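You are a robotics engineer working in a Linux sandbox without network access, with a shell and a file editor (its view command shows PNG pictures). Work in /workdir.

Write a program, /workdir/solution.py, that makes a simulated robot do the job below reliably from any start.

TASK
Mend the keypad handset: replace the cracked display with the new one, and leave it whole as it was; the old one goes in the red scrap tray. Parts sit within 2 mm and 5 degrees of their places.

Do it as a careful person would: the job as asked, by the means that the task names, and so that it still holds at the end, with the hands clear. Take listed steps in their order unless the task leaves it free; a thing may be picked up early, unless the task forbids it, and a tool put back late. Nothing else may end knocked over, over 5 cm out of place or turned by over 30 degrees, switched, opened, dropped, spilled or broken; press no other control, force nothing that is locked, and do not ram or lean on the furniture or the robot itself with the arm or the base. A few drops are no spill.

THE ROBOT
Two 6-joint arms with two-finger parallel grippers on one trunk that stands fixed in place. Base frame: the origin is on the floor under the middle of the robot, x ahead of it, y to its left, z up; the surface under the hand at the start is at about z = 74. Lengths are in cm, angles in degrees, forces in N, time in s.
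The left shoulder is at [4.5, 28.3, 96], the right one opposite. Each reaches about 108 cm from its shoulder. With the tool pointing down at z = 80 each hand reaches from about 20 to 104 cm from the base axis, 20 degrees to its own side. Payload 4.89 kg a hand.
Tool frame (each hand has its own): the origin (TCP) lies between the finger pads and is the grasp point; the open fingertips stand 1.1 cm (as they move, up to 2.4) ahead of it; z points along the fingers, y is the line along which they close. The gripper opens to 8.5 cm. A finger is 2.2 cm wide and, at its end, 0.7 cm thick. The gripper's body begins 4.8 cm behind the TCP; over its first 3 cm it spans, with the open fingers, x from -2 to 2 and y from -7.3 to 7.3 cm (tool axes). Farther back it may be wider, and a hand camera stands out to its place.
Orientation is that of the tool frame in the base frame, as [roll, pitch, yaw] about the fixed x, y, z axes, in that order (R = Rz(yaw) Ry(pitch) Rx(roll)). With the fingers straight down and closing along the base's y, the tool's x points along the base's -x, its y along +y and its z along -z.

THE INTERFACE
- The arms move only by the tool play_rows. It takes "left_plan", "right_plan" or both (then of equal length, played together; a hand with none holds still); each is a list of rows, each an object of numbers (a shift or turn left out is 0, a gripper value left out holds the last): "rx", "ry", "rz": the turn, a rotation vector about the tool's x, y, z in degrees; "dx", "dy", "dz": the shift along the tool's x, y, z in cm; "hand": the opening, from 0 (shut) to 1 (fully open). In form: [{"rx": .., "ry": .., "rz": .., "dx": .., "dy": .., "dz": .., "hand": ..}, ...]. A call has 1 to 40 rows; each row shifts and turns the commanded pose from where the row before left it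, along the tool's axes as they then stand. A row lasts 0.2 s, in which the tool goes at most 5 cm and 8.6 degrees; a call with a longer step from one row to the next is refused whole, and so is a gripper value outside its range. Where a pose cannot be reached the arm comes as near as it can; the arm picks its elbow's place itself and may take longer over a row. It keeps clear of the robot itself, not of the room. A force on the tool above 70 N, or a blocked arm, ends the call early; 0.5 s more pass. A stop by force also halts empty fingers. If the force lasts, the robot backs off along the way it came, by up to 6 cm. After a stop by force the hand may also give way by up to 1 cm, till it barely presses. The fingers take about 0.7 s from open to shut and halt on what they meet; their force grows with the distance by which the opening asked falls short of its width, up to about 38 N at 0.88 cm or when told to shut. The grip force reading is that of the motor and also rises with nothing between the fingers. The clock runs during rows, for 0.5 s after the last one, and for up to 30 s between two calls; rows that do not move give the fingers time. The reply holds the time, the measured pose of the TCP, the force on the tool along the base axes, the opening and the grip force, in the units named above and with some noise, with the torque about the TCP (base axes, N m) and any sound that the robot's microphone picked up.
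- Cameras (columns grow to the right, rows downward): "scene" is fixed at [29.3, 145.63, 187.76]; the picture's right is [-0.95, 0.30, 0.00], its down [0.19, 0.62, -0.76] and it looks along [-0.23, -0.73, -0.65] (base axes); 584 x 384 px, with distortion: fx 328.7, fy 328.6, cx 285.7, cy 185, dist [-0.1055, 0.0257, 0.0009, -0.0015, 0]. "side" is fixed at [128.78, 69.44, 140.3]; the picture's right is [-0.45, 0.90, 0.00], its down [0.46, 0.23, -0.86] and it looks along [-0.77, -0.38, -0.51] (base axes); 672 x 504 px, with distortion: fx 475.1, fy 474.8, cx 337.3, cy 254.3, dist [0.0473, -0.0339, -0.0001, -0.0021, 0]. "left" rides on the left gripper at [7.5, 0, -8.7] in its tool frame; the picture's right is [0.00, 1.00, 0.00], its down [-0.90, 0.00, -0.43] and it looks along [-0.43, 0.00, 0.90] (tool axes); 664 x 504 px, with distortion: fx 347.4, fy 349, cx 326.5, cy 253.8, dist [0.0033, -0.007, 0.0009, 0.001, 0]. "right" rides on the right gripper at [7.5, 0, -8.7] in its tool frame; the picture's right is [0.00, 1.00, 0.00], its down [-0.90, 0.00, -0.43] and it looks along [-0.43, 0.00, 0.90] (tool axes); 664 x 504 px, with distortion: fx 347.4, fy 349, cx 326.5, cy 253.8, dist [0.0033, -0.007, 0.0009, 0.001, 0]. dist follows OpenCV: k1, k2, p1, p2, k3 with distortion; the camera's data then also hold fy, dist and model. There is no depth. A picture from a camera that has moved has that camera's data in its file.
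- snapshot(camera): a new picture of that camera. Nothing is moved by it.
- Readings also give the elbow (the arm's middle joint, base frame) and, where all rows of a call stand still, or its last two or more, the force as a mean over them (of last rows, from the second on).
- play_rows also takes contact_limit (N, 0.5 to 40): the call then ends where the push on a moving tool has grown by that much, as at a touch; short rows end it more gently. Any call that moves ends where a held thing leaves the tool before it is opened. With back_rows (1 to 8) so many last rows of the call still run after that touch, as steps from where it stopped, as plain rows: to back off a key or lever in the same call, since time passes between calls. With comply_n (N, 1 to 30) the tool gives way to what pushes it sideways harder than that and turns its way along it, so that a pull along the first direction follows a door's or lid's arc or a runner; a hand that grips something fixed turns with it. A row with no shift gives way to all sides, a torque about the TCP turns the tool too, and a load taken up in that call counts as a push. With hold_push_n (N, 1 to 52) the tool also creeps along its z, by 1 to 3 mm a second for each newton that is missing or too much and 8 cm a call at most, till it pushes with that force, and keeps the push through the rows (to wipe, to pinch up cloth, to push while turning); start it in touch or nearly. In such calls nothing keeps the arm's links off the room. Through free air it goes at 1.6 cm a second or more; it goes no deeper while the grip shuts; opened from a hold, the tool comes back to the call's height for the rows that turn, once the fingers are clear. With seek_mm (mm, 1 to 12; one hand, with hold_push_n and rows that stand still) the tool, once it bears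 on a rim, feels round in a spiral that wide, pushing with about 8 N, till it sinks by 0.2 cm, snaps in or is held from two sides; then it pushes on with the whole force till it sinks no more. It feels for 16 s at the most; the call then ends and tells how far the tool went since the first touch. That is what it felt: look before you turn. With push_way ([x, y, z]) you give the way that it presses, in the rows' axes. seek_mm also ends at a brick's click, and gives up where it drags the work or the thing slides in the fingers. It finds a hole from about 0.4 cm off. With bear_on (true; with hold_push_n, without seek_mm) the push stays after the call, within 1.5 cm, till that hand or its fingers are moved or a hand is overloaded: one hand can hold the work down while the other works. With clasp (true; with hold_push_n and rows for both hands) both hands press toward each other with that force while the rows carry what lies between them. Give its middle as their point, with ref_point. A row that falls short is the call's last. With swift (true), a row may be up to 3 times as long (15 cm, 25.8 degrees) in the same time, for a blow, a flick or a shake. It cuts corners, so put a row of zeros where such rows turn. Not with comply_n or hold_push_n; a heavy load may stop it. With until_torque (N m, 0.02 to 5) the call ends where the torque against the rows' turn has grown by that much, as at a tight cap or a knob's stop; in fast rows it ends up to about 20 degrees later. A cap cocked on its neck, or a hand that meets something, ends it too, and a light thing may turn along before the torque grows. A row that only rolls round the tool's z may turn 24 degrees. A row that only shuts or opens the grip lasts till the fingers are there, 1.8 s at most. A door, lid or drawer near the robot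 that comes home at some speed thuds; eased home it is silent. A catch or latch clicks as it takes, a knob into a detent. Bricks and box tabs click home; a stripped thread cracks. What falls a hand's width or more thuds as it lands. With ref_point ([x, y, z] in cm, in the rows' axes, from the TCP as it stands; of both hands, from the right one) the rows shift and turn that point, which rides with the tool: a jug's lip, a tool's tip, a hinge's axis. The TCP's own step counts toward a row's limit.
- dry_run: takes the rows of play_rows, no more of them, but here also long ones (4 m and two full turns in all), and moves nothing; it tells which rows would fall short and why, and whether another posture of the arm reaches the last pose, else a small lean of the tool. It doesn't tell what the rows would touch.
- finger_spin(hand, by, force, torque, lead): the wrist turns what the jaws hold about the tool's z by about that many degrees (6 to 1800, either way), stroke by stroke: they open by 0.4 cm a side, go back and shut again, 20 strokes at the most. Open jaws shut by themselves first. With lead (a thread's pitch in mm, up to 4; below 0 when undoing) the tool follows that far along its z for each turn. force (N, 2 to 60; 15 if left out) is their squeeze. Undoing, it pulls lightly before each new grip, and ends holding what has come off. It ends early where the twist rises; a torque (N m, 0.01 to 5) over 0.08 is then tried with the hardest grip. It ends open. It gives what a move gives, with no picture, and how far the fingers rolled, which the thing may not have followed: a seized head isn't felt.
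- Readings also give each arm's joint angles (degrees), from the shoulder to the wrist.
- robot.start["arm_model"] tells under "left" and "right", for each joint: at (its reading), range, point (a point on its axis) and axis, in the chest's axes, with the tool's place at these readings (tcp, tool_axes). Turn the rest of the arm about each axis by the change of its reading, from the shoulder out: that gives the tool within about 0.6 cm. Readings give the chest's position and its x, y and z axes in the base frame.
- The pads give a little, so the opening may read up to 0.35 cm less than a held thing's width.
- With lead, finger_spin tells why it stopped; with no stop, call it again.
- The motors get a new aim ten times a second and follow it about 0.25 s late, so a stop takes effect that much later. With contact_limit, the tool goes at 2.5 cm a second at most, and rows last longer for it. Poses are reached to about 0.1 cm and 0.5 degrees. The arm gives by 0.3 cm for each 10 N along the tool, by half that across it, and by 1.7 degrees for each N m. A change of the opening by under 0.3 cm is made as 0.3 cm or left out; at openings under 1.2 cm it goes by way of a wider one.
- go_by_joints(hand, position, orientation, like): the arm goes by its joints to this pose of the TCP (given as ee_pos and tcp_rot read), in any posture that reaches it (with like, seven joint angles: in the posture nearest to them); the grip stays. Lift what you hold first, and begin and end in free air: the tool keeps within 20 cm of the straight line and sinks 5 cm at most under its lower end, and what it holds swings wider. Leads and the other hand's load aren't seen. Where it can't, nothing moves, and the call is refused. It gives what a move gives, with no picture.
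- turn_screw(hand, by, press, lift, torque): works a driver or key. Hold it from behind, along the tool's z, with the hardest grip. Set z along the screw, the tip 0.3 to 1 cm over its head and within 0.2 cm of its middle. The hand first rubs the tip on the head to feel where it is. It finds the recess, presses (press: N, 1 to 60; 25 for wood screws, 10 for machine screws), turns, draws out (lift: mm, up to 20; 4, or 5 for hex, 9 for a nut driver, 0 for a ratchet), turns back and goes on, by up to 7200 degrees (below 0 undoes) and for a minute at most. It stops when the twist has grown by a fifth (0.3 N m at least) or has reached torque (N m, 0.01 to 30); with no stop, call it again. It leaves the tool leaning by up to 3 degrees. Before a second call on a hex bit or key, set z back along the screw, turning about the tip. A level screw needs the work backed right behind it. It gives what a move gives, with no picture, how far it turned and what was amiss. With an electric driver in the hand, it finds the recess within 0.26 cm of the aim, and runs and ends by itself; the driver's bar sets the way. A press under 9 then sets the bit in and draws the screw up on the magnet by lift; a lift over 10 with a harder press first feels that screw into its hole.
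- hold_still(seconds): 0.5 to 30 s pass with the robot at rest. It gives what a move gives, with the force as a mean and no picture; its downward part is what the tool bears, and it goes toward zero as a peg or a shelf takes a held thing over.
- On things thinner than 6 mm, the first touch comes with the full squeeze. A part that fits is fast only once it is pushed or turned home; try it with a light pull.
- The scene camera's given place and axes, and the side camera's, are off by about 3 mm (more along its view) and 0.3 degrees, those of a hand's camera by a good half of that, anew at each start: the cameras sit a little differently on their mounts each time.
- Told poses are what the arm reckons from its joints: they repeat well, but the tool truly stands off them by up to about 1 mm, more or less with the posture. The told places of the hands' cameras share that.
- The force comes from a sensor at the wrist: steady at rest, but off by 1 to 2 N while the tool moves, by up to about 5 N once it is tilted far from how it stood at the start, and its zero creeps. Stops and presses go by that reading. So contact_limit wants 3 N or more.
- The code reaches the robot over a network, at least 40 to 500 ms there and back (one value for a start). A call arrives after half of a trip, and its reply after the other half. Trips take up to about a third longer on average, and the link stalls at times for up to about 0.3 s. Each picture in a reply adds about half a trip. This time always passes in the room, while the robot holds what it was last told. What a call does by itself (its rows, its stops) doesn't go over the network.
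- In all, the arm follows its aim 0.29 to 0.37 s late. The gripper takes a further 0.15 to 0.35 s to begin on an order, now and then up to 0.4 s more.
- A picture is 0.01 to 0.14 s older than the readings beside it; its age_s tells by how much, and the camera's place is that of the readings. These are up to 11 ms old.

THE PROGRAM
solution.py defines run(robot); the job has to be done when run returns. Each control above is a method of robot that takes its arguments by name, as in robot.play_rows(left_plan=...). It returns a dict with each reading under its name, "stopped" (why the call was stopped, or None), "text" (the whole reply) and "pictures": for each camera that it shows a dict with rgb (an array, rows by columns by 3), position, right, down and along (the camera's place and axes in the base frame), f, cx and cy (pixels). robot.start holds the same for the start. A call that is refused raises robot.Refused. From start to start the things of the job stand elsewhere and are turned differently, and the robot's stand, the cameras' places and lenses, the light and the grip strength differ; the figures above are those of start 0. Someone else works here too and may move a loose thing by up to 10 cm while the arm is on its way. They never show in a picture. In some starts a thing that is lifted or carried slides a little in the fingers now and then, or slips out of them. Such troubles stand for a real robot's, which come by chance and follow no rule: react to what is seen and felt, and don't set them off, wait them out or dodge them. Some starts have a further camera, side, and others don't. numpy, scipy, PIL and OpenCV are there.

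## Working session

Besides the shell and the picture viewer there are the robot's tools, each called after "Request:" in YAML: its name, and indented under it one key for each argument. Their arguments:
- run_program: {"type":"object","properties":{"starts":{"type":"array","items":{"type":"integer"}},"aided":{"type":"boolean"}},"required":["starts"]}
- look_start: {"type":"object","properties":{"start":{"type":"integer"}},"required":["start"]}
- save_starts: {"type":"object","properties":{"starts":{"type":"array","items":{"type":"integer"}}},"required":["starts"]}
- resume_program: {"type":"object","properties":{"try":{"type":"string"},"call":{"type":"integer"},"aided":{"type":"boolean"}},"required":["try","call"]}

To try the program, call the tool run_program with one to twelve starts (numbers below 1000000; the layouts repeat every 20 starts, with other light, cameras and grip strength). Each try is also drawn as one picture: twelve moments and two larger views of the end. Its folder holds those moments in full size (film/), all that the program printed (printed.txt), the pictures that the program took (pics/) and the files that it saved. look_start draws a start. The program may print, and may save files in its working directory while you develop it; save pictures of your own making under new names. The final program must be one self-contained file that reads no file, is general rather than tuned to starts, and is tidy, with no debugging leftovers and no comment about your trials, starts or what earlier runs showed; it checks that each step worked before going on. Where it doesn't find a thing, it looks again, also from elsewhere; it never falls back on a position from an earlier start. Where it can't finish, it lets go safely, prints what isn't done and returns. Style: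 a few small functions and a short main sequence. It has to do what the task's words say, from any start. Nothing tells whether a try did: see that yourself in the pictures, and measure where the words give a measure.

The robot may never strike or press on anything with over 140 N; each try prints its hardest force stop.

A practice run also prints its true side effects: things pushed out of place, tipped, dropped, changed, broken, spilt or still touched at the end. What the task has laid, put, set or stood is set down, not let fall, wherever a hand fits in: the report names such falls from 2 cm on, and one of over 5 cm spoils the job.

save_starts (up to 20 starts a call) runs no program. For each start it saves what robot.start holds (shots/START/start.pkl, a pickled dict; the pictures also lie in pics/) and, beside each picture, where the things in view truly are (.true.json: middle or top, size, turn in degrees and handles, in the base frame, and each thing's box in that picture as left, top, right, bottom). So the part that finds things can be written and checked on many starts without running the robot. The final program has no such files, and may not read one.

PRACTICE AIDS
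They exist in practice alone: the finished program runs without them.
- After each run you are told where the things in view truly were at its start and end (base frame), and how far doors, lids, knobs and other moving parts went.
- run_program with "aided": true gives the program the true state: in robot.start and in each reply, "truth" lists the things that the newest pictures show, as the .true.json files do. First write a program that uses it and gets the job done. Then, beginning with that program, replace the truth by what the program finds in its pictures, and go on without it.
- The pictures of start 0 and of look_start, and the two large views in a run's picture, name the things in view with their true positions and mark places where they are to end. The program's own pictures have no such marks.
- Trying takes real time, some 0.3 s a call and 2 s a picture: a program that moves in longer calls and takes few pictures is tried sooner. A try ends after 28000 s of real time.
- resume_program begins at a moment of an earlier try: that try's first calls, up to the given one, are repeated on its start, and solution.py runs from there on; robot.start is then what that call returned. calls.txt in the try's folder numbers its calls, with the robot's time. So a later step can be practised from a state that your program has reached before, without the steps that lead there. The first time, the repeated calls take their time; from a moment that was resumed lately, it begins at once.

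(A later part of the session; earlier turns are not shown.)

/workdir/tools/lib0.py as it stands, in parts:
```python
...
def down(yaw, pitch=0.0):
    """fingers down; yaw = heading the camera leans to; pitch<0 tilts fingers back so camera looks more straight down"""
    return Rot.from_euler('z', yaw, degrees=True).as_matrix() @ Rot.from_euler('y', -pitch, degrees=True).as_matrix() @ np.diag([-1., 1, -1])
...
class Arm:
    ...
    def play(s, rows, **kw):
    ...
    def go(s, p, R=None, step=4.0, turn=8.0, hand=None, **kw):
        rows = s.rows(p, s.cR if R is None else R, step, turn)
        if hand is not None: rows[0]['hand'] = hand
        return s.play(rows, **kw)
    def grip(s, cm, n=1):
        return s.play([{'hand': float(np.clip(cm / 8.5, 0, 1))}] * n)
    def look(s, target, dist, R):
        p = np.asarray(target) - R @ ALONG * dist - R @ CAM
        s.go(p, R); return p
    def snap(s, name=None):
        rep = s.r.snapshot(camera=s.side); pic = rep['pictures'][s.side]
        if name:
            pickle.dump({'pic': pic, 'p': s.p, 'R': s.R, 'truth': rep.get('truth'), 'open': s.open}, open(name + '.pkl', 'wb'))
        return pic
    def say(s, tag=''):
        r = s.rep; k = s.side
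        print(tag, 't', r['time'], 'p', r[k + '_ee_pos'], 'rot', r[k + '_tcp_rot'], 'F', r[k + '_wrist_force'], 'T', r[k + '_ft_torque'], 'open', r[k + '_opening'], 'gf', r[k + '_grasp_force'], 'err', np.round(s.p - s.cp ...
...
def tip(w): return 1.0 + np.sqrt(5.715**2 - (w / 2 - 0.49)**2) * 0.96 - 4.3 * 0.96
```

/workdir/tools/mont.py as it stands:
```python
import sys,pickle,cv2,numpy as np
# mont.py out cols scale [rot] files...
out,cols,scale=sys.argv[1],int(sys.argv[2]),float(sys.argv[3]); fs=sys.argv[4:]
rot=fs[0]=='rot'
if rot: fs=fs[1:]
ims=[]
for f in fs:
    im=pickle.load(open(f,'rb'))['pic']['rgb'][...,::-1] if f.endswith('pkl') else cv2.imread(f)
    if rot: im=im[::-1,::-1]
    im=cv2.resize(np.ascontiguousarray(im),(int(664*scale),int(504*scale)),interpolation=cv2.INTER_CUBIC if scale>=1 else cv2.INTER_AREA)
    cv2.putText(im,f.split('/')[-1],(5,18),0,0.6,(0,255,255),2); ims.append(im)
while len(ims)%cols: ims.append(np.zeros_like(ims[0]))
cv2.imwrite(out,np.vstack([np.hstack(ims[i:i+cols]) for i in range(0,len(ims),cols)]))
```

View /workdir/out/a.png

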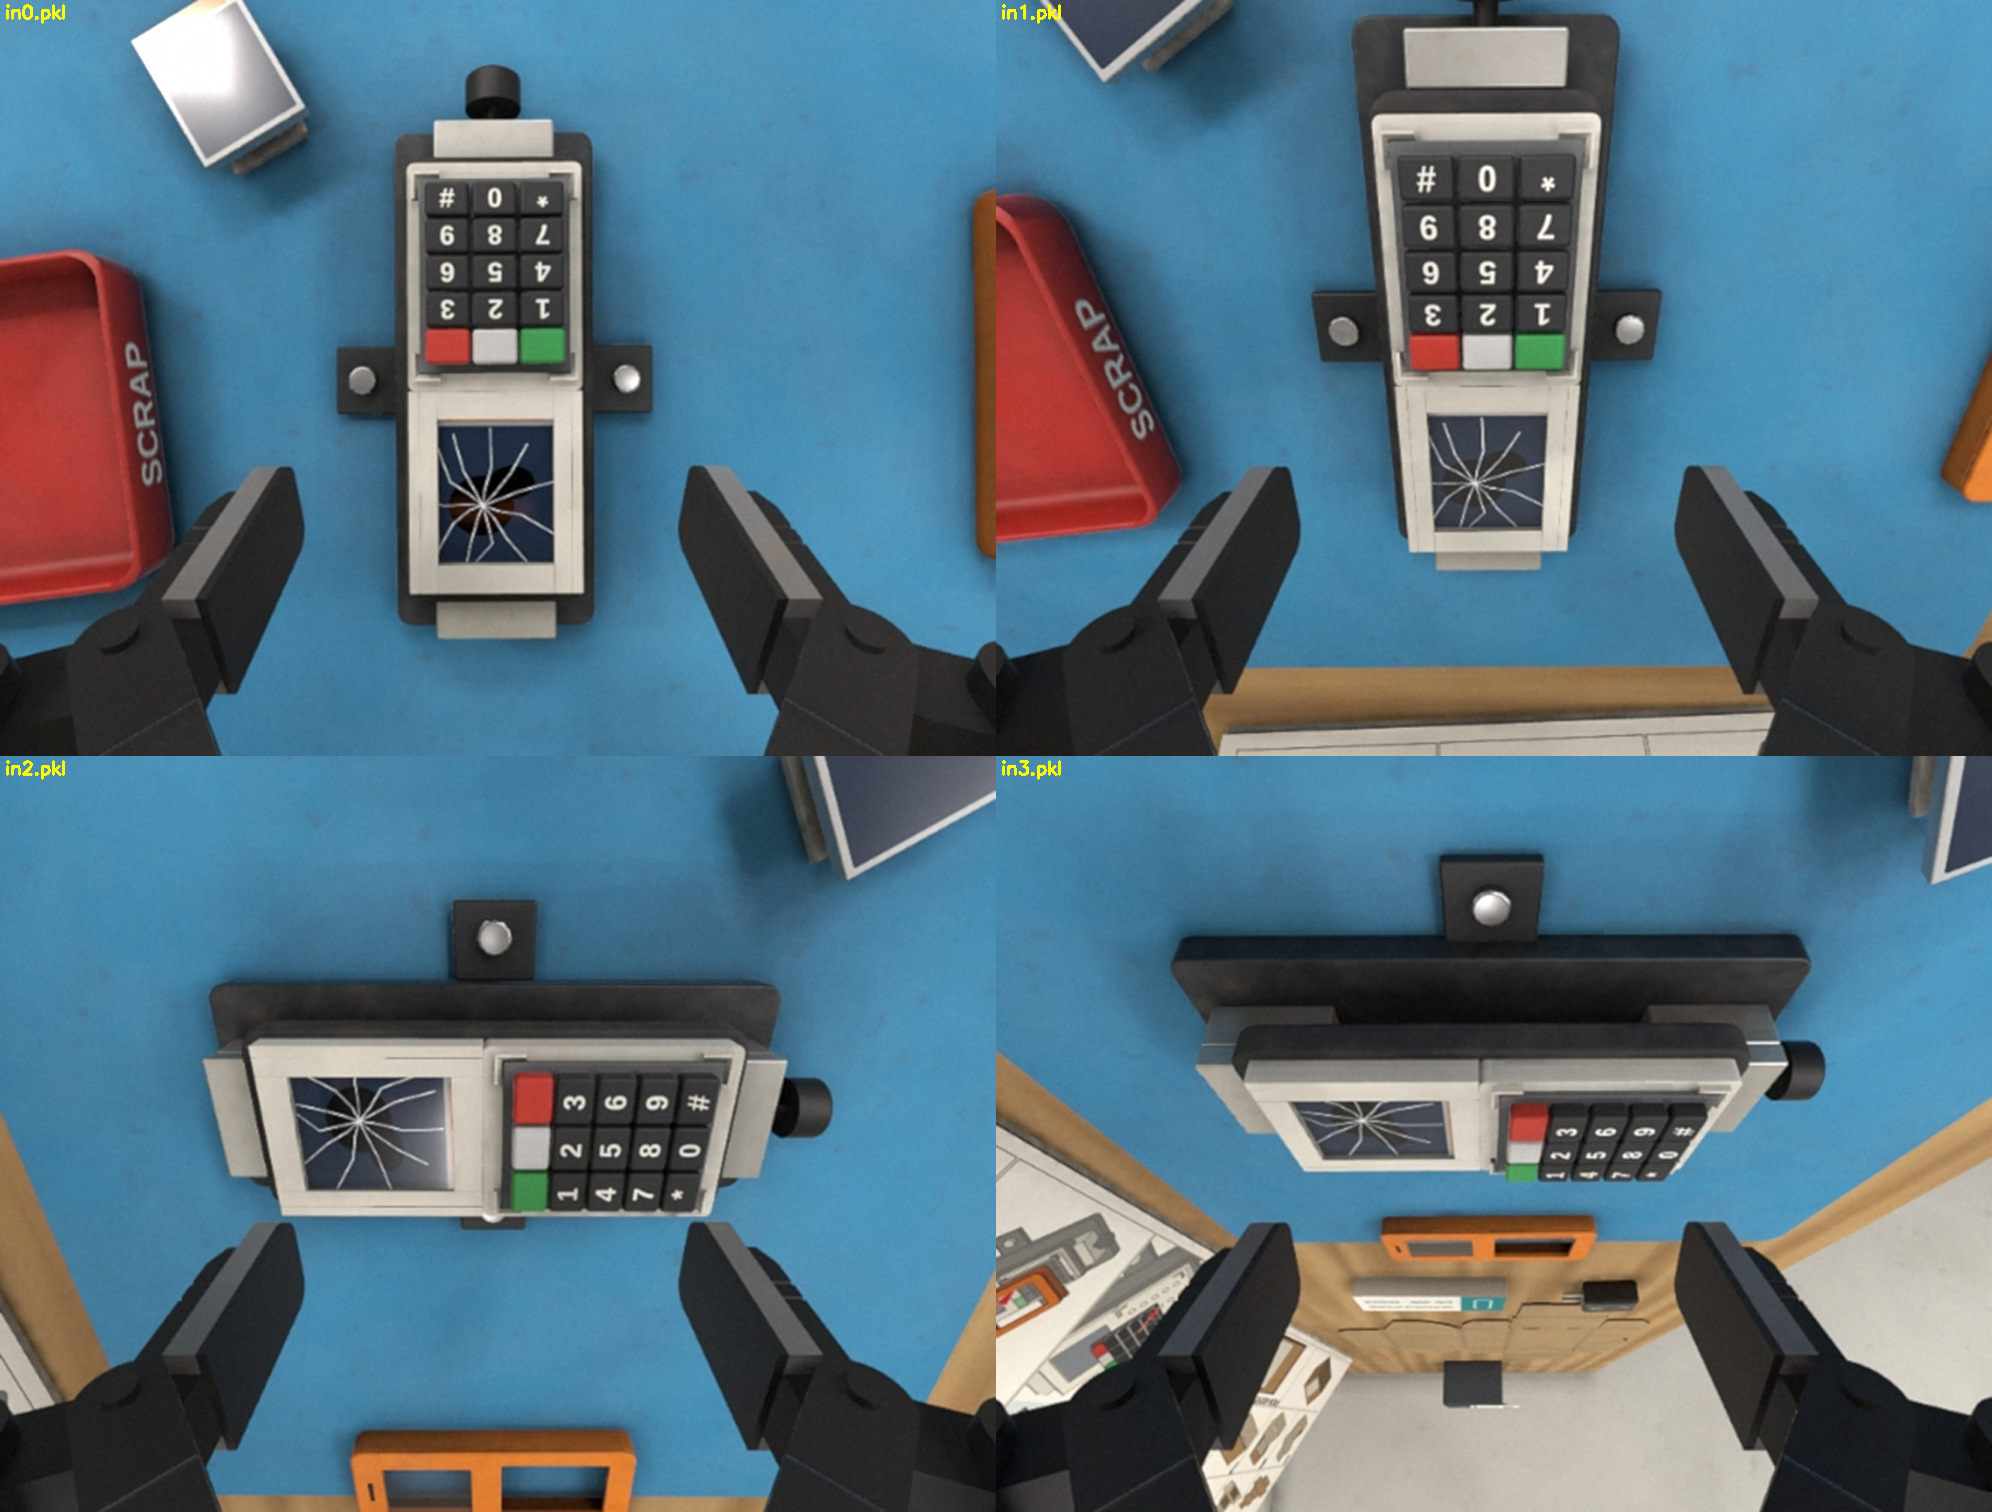

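View /workdir/out/b.png

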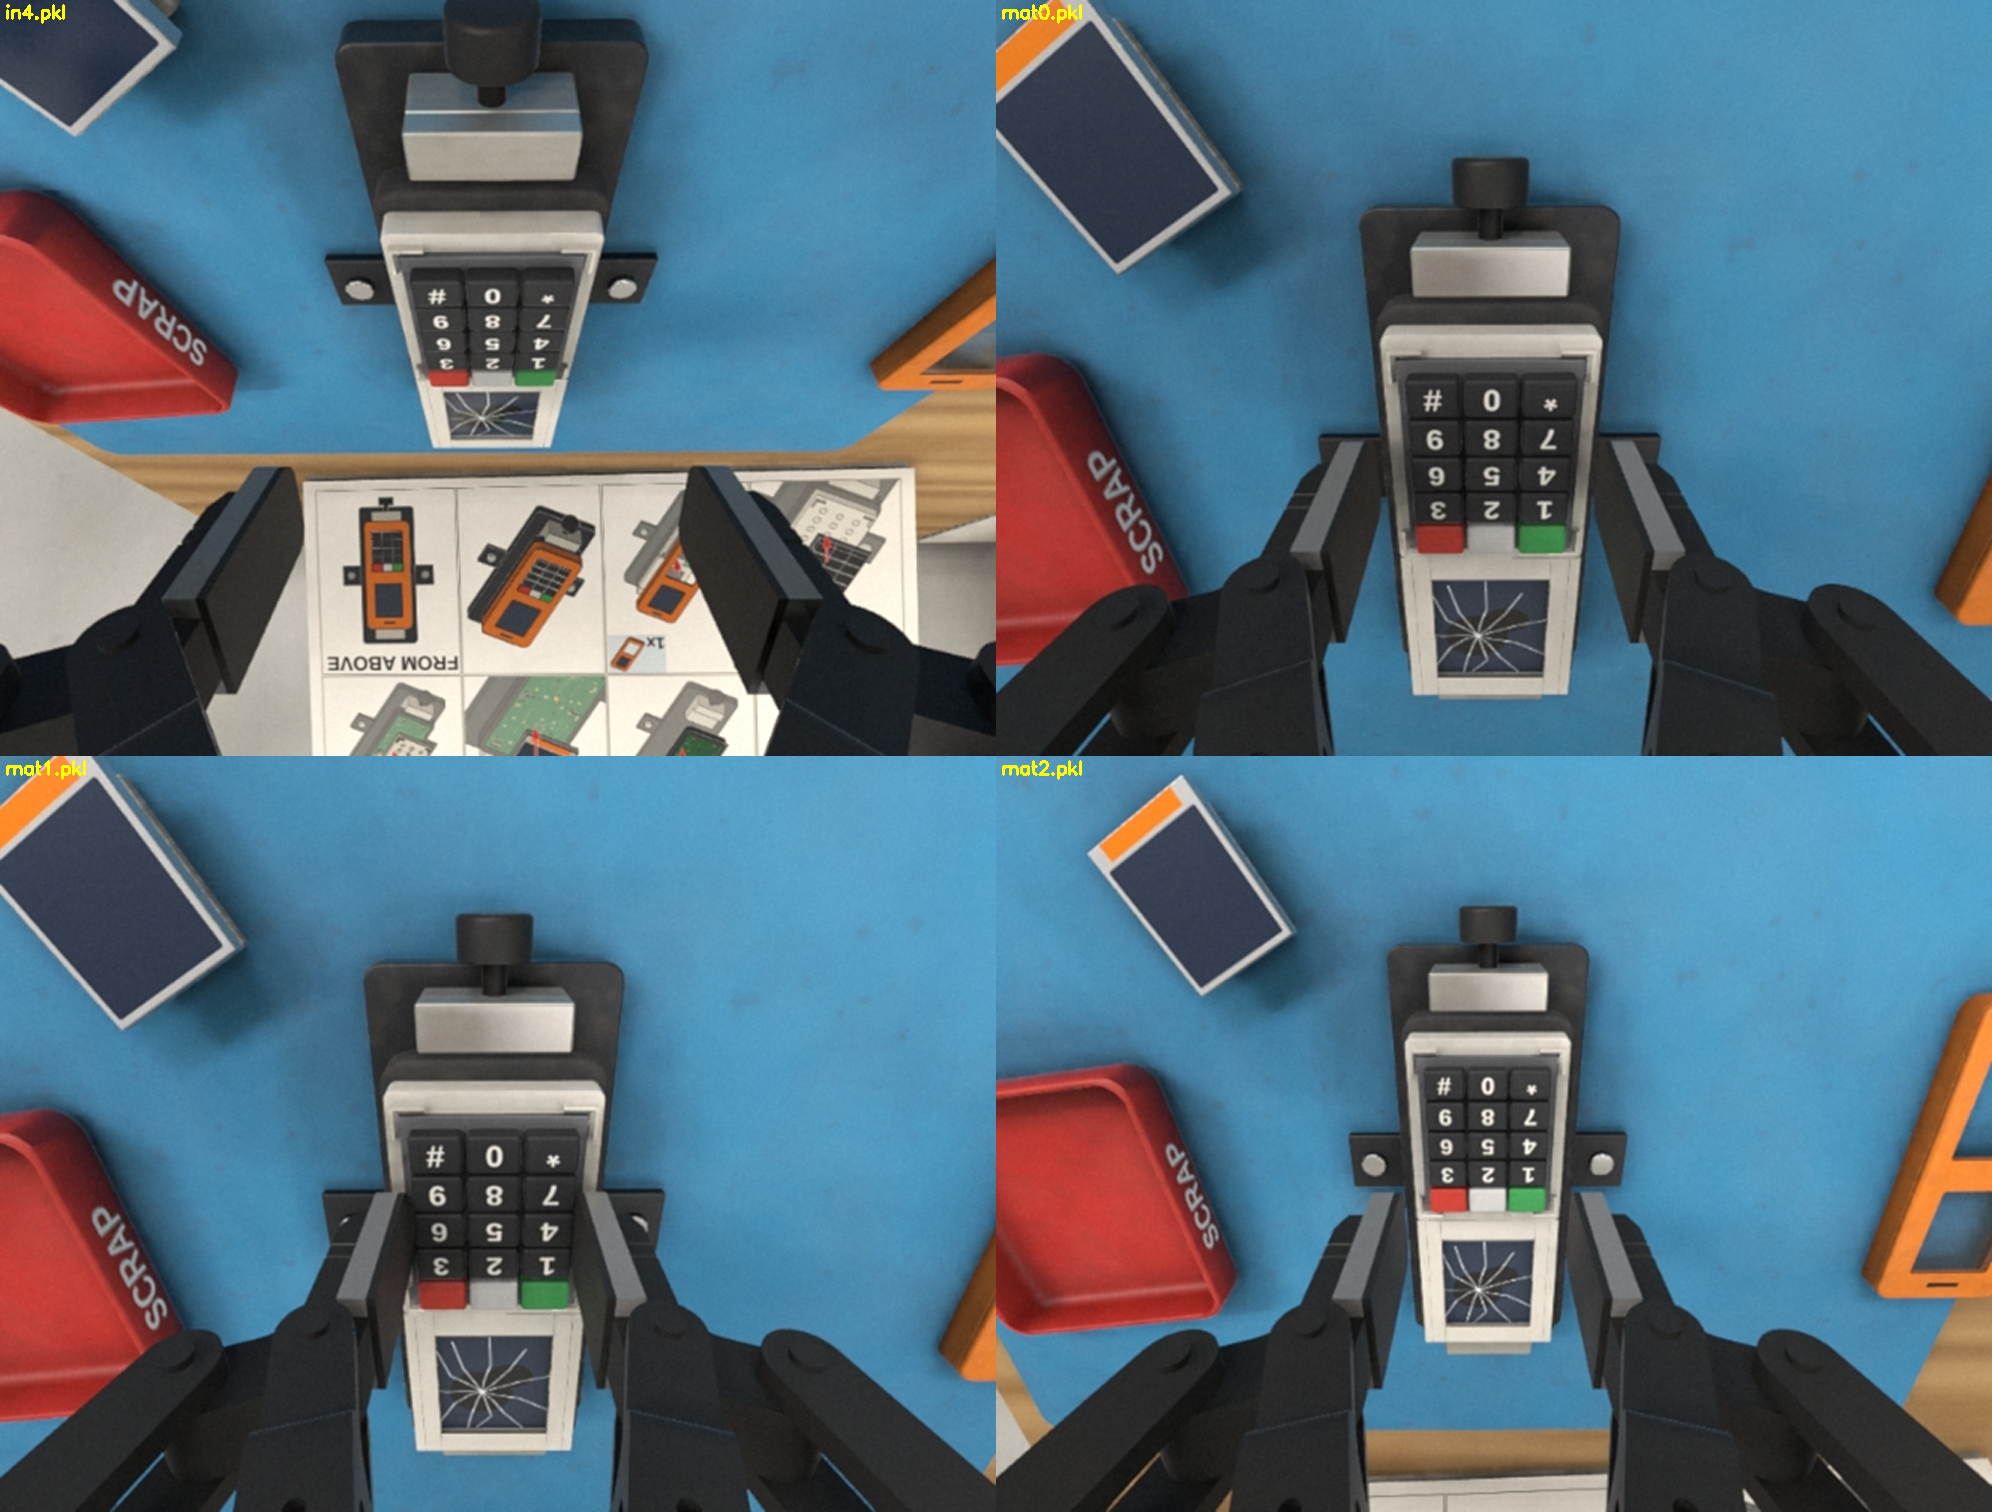

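```bash
cd /workdir; cat > tools/e4.py <<'E'
def run(robot):
    L = Arm(robot, 'left')
    ph = np.array([60.33, 4.03, 77.4]); py = -45
    fw = np.array([np.cos(np.radians(py)), np.sin(np.radians(py)), 0]); lt = np.array([-fw[1], fw[0], 0])
    R = down(py)
    def at(f, l, z): return ph * [1, 1, 0] + fw * f + lt * l + [0, 0, z]
    def views(tag, c):
        L.grip(8.5)
        for i, (yaw, pit, d) in enumerate([(py, -25, 15), (py, 0, 14), (py + 90, 0, 14), (py + 90, 35, 15)]):
            L.look(c, d, down(yaw, pit)); L.snap(tag + '%d' % i)
    def tr():
        for t in L.r.snapshot(camera='left')['truth']:
            if t['name'] in ('key mat', 'inner frame', 'cracked display', 'new display', 'front cover'): print('   ', t)
    L.grip(4.6)
    L.go(at(-2.85, 0, 78.5 + tip(3.6)), R, step=0.3, contact_limit=3); L.say('at mat')
    L.grip(3.1); L.say('grip'); L.snap('mat1')
    for i in range(3):
        L.play([{'dz': -0.1}]); L.say('pull')
    L.go(L.cp + [0, 0, 4], step=1); L.say('lifted'); L.snap('mat2'); tr()
    L.go(at(-11, 12, 85), R); L.go(at(-11, 12, 77.2), R); L.say('above')
    L.go(at(-11, 12, 76), R, step=0.1, contact_limit=3); L.say('down')
    L.grip(4.6); L.go(at(-11, 12, 84)); L.snap('mat_down'); tr()
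    views('fr', ph + [0, 0, 1])
    L.go(at(0, 0, 84), R); L.grip(5.9)
    L.go(at(0, 0, 77.9 + tip(4.9)), R, step=0.3, contact_limit=3); L.say('at frame'); L.snap('frame0')
    L.grip(4.3); L.say('grip'); L.snap('frame1')
    for i in range(8):
        L.play([{'dz': -0.1}]); L.say('pull')
    L.go(L.cp + [0, 0, 4], step=1); L.say('lifted'); L.snap('frame2'); tr()
    L.go(at(0, 11, 85), R); L.go(at(0, 11, 77.2), R); L.say('above')
    L.go(at(0, 11, 76), R, step=0.1, contact_limit=3); L.say('down')
    L.grip(5.9); L.go(at(0, 11, 84)); L.snap('frame_down'); tr()
    views('di', ph + [0, 0, 0.5] + fw * 1.5)
E
cat tools/lib0.py tools/e4.py > solution.py; tail -2 runs/004_start0/calls.txt
```

```text
103 129.8 s snapshot
104 129.9 s snapshot
```

Request:
resume_program:
  try: "004_start0"
  call: 104
  aided: true

```text
start 0: the program ran to its end; ended at 198 s after 59 calls; force stops 0; side effects: none; picture: runs/005_start0/film.png
truly, at the start (base frame, cm): new display middle [47.0, 4.7, 75.8], turned -105.0 degrees; inner frame middle [60.3, 4.1, 78.1], turned -135.0 degrees; key mat middle [58.3, 6.1, 78.7], turned -135.0 degrees; phone body middle [60.3, 4.0, 77.4], turned -135.0 degrees; front cover middle [60.3, 4.0, 78.2], turned -135.0 degrees; cracked display middle [62.4, 1.9, 77.9], turned -135.0 degrees; keypad scrap top [49.6, -9.1, 74.6], turned 142.0 degrees; red scrap tray middle [49.6, -9.1, 75.3], turned 142.0 degrees; display rest middle [47.0, 4.7, 74.9], turned -105.0 degrees; leaflet middle [87.2, -11.4, 87.3], turned -132.0 degrees; black charger middle [78.3, 36.3, 75.0], turned -40.0 degrees
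truly, at the end (base frame, cm): new display middle [47.0, 4.7, 75.8], turned -105.0 degrees; inner frame middle [68.1, 11.8, 74.6], turned -135.0 degrees; key mat middle [61.1, 20.4, 74.5], turned -135.0 degrees; phone body middle [60.3, 4.0, 77.4], turned -135.0 degrees; front cover middle [74.5, 18.2, 74.8], turned -135.0 degrees; cracked display middle [62.4, 1.9, 77.9], turned -135.0 degrees; keypad scrap top [49.6, -9.1, 74.6], turned 142.0 degrees; display rest middle [47.0, 4.7, 74.9], turned -105.0 degrees; red scrap tray middle [49.6, -9.1, 75.3], turned 142.0 degrees; leaflet middle [87.2, -11.4, 87.3], turned -132.0 degrees; boxed phone middle [89.0, 25.6, 74.8], turned -47.0 degrees; black charger middle [78.3, 36.3, 75.0], turned -40.0 degrees
truly, parts that move: brown mailer right inner wall turns from 90 (shut) to 0 (open) degrees: 0 at the start, 0 to 0 on the way, 0 at the end; brown mailer right wall top turns from 90 (shut) to 0 (open) degrees: 0 at the start, 0 to 0 on the way, 0 at the end; brown mailer right outer wall turns from 90 (shut) to 0 (open) degrees: -0 at the start, -0 to -0 on the way, -0 at the end; brown mailer right back ear turns from 90 (shut) to 0 (open) degrees: 0 at the start, 0 to 0 on the way, 0 at the end; brown mailer right lid wing turns from 90 (shut) to 0 (open) degrees: 0 at the start, 0 to 0 on the way, 0 at the end; brown mailer right front ear turns from 90 (shut) to 0 (open) degrees: -0 at the start, -0 to -0 on the way, -0 at the end
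t 175.7 p [60.31, 4.04, 80.59] rot [-179.8, 0.0, 135.3] F [0.0, 0.6, -0.7] T [-0.09, -0.01, 0.01] open 4.92 gf 22.3 err [-0.02  0.01  0.06] []
pull t 176.6 p [60.3, 4.04, 80.68] rot [-179.8, 0.0, 135.3] F [0.0, 0.1, -0.8] T [-0.02, -0.01, 0.0] open 4.92 gf 21.6 err [-0.03  0.01  0.05] []
pull t 177.6 p [60.3, 4.05, 80.8] rot [-179.8, 0.0, 135.3] F [-0.1, 0.3, -0.3] T [-0.04, -0.01, 0.0] open 4.92 gf 22.6 err [-0.03  0.02  0.07] []
lifted t 179.2 p [60.3, 4.05, 84.81] rot [-179.8, 0.0, 135.3] F [0.3, -0.3, -0.6] T [0.05, 0.03, -0.01] open 4.92 gf 22.2 err [-0.03  0.02  0.08] []
    {'name': 'new display', 'centre': [47.0, 4.7, 75.8], 'size': [3.8, 4.8, 0.5], 'yaw': -105.0, 'tilt': 0, 'foot_top_z': [75.6, 76.1]}
    {'name': 'inner frame', 'centre': [60.3, 4.1, 82.9], 'size': [4.9, 12.1, 0.9], 'yaw': -135.0, 'tilt': 0, 'foot_top_z': [82.4, 83.3]}
    {'name': 'key mat', 'centre': [61.1, 20.4, 74.5], 'size': [4.2, 5.4, 0.7], 'yaw': -135.0, 'tilt': 0, 'foot_top_z': [74.2, 74.9]}
    {'name': 'front cover', 'centre': [74.5, 18.2, 74.8], 'size': [5.6, 13.2, 1.2], 'yaw': -135.0, 'tilt': 0, 'foot_top_z': [74.2, 75.4]}
    {'name': 'cracked display', 'centre': [62.4, 1.9, 77.9], 'size': [3.8, 4.8, 0.5], 'yaw': -135.0, 'tilt': 0, 'foot_top_z': [77.6, 78.1]}
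above t 182.1 p [67.99, 11.79, 77.26] rot [-179.8, 0.0, 135.3] F [0.4, -0.2, -0.2] T [0.06, 0.05, 0.01] open 4.92 gf 22.4 err [-0.12 -0.02  0.06] []
STOPPED stopped in row 10 (left hand): the force on the tool changed by as much as was asked; the 
down t 184.8 p [68.1, 11.78, 76.6] rot [-179.8, 0.1, 135.3] F [0.0, 0.0, -0.3] T [0.03, 0.02, 0.01] open 4.92 gf 22.5 err [0. 0. 0.] ["stopped in row 10 (left hand): the force on the tool changed by as much as was asked; the commanded pose now lies on the row's line, as far along as the tool got"]
    {'name': 'new display', 'centre': [47.0, 4.7, 75.8], 'size': [3.8, 4.8, 0.5], 'yaw': -105.0, 'tilt': 0, 'foot_top_z': [75.6, 76.1]}
    {'name': 'inner frame', 'centre': [68.1, 11.8, 74.6], 'size': [4.9, 12.1, 0.9], 'yaw': -135.0, 'tilt': 0, 'foot_top_z': [74.2, 75.1]}
    {'name': 'key mat', 'centre': [61.1, 20.4, 74.5], 'size': [4.2, 5.4, 0.7], 'yaw': -135.0, 'tilt': 0, 'foot_top_z': [74.2, 74.9]}
    {'name': 'front cover', 'centre': [74.5, 18.2, 74.8], 'size': [5.6, 13.2, 1.2], 'yaw': -135.0, 'tilt': 0, 'foot_top_z': [74.2, 75.4]}
    {'name': 'cracked display', 'centre': [62.4, 1.9, 77.9], 'size': [3.8, 4.8, 0.5], 'yaw': -135.0, 'tilt': 0, 'foot_top_z': [77.6, 78.1]}
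```

```bash
cd /workdir; R=runs/005_start0; cut -c1-200 $R/printed.txt | grep -v "new display\|front cover";  python3 tools/mont.py out/a.png 2 1.5 $R/fr[0-3].pkl;  python3 tools/mont.py out/b.png 2 1.5 $R/di?.pkl; python3 tools/mont.py out/c.png 3 1 $R/mat*.pkl $R/frame[12_]*.pkl
```

```text
at mat t 135.1 p [58.4, 6.03, 80.75] rot [-179.7, -0.1, 135.1] F [0.0, 0.2, 0.5] T [-0.02, -0.01, 0.01] open 4.64 gf 0.0 err [ 0.09 -0.02  0.04] []
grip t 136.5 p [58.4, 6.03, 80.75] rot [-179.7, -0.1, 135.1] F [0.5, -0.4, 0.5] T [0.07, 0.07, 0.01] open 3.76 gf 22.6 err [ 0.09 -0.02  0.04] []
pull t 137.6 p [58.36, 6.01, 80.86] rot [-179.7, -0.1, 135.1] F [-0.2, 0.4, -0.3] T [-0.04, -0.05, 0.01] open 3.76 gf 22.4 err [ 0.05 -0.04  0.05] []
pull t 138.6 p [58.38, 6.02, 80.93] rot [-179.7, -0.1, 135.1] F [-0.1, -0.2, 0.0] T [0.05, -0.03, 0.01] open 3.76 gf 22.2 err [ 0.07 -0.03  0.02] []
pull t 139.6 p [58.38, 6.02, 81.02] rot [-179.7, -0.1, 135.1] F [-0.5, -0.7, -0.3] T [0.11, -0.09, 0.0] open 3.76 gf 21.7 err [ 0.07 -0.03  0.01] []
lifted t 141.1 p [58.39, 6.03, 85.07] rot [-179.7, 0.0, 135.1] F [-0.2, 0.7, -0.7] T [-0.1, -0.04, 0.0] open 3.76 gf 21.9 err [ 0.08 -0.02  0.06] []
    {'name': 'inner frame', 'centre': [60.3, 4.1, 78.1], 'size': [4.9, 12.1, 0.9], 'yaw': -135.0, 'tilt': 0, 'foot_top_z': [77.6, 78.5]}
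    {'name': 'key mat', 'centre': [58.3, 6.1, 82.9], 'size': [4.2, 5.4, 0.7], 'yaw': -135.0, 'tilt': 0, 'foot_top_z': [82.6, 83.3]}
    {'name': 'cracked display', 'centre': [62.4, 1.9, 77.9], 'size': [3.8, 4.8, 0.5], 'yaw': -135.0, 'tilt': 0, 'foot_top_z': [77.6, 78.1]}
above t 144.2 p [61.13, 20.3, 77.17] rot [-179.7, 0.0, 135.1] F [0.5, 0.0, -0.5] T [0.01, 0.07, 0.0] open 3.76 gf 22.4 err [ 0.09  0.01 -0.03] []
STOPPED stopped in row 9 (left hand): the force on the tool changed by as much as was asked; the c
down t 146.6 p [61.16, 20.29, 76.65] rot [-179.7, 0.0, 135.1] F [0.7, 0.0, 0.2] T [0.0, 0.09, 0.02] open 3.76 gf 22.8 err [0. 0. 0.] ["stopped in row 9 (left hand): the force on the tool changed by as
    {'name': 'inner frame', 'centre': [60.3, 4.1, 78.1], 'size': [4.9, 12.1, 0.9], 'yaw': -135.0, 'tilt': 0, 'foot_top_z': [77.6, 78.5]}
    {'name': 'key mat', 'centre': [61.1, 20.4, 74.5], 'size': [4.2, 5.4, 0.7], 'yaw': -135.0, 'tilt': 0, 'foot_top_z': [74.2, 74.9]}
    {'name': 'cracked display', 'centre': [62.4, 1.9, 77.9], 'size': [3.8, 4.8, 0.5], 'yaw': -135.0, 'tilt': 0, 'foot_top_z': [77.6, 78.1]}
at frame t 168.2 p [60.29, 4.06, 80.01] rot [-179.8, 0.0, 135.3] F [0.0, 0.3, -0.5] T [-0.05, 0.0, -0.01] open 5.92 gf 0.2 err [-0.04  0.03  0.08] []
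grip t 169.7 p [60.29, 4.06, 80.0] rot [-179.8, 0.0, 135.3] F [0.4, -0.4, -0.4] T [0.06, 0.07, -0.02] open 4.92 gf 22.6 err [-0.04  0.03  0.07] []
pull t 170.9 p [60.28, 4.08, 80.1] rot [-179.8, 0.0, 135.3] F [0.1, 0.0, 0.0] T [0.0, -0.01, -0.02] open 4.92 gf 22.6 err [-0.05  0.05  0.07] []
pull t 171.8 p [60.27, 4.09, 80.18] rot [-179.8, 0.0, 135.3] F [-0.2, 0.1, -0.4] T [-0.01, -0.02, -0.01] open 4.92 gf 22.4 err [-0.06  0.06  0.05] []
pull t 172.8 p [60.3, 4.07, 80.29] rot [-179.8, 0.0, 135.3] F [-0.2, -0.2, -0.9] T [0.02, -0.03, 0.0] open 4.92 gf 22.2 err [-0.03  0.04  0.06] []
pull t 173.7 p [60.3, 4.06, 80.38] rot [-179.8, 0.0, 135.3] F [-0.5, -0.1, -0.6] T [0.01, -0.08, 0.01] open 4.92 gf 22.4 err [-0.03  0.03  0.05] []
pull t 174.7 p [60.29, 4.06, 80.51] rot [-179.8, 0.0, 135.3] F [-0.2, 0.7, -0.7] T [-0.1, -0.03, 0.0] open 4.92 gf 22.7 err [-0.04  0.03  0.08] []
pull t 175.7 p [60.31, 4.04, 80.59] rot [-179.8, 0.0, 135.3] F [0.0, 0.6, -0.7] T [-0.09, -0.01, 0.01] open 4.92 gf 22.3 err [-0.02  0.01  0.06] []
pull t 176.6 p [60.3, 4.04, 80.68] rot [-179.8, 0.0, 135.3] F [0.0, 0.1, -0.8] T [-0.02, -0.01, 0.0] open 4.92 gf 21.6 err [-0.03  0.01  0.05] []
pull t 177.6 p [60.3, 4.05, 80.8] rot [-179.8, 0.0, 135.3] F [-0.1, 0.3, -0.3] T [-0.04, -0.01, 0.0] open 4.92 gf 22.6 err [-0.03  0.02  0.07] []
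lifted t 179.2 p [60.3, 4.05, 84.81] rot [-179.8, 0.0, 135.3] F [0.3, -0.3, -0.6] T [0.05, 0.03, -0.01] open 4.92 gf 22.2 err [-0.03  0.02  0.08] []
    {'name': 'inner frame', 'centre': [60.3, 4.1, 82.9], 'size': [4.9, 12.1, 0.9], 'yaw': -135.0, 'tilt': 0, 'foot_top_z': [82.4, 83.3]}
    {'name': 'key mat', 'centre': [61.1, 20.4, 74.5], 'size': [4.2, 5.4, 0.7], 'yaw': -135.0, 'tilt': 0, 'foot_top_z': [74.2, 74.9]}
    {'name': 'cracked display', 'centre': [62.4, 1.9, 77.9], 'size': [3.8, 4.8, 0.5], 'yaw': -135.0, 'tilt': 0, 'foot_top_z': [77.6, 78.1]}
above t 182.1 p [67.99, 11.79, 77.26] rot [-179.8, 0.0, 135.3] F [0.4, -0.2, -0.2] T [0.06, 0.05, 0.01] open 4.92 gf 22.4 err [-0.12 -0.02  0.06] []
STOPPED stopped in row 10 (left hand): the force on the tool changed by as much as was asked; the 
down t 184.8 p [68.1, 11.78, 76.6] rot [-179.8, 0.1, 135.3] F [0.0, 0.0, -0.3] T [0.03, 0.02, 0.01] open 4.92 gf 22.5 err [0. 0. 0.] ["stopped in row 10 (left hand): the force on the tool changed by a
    {'name': 'inner frame', 'centre': [68.1, 11.8, 74.6], 'size': [4.9, 12.1, 0.9], 'yaw': -135.0, 'tilt': 0, 'foot_top_z': [74.2, 75.1]}
    {'name': 'key mat', 'centre': [61.1, 20.4, 74.5], 'size': [4.2, 5.4, 0.7], 'yaw': -135.0, 'tilt': 0, 'foot_top_z': [74.2, 74.9]}
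    {'name': 'cracked display', 'centre': [62.4, 1.9, 77.9], 'size': [3.8, 4.8, 0.5], 'yaw': -135.0, 'tilt': 0, 'foot_top_z': [77.6, 78.1]}
```

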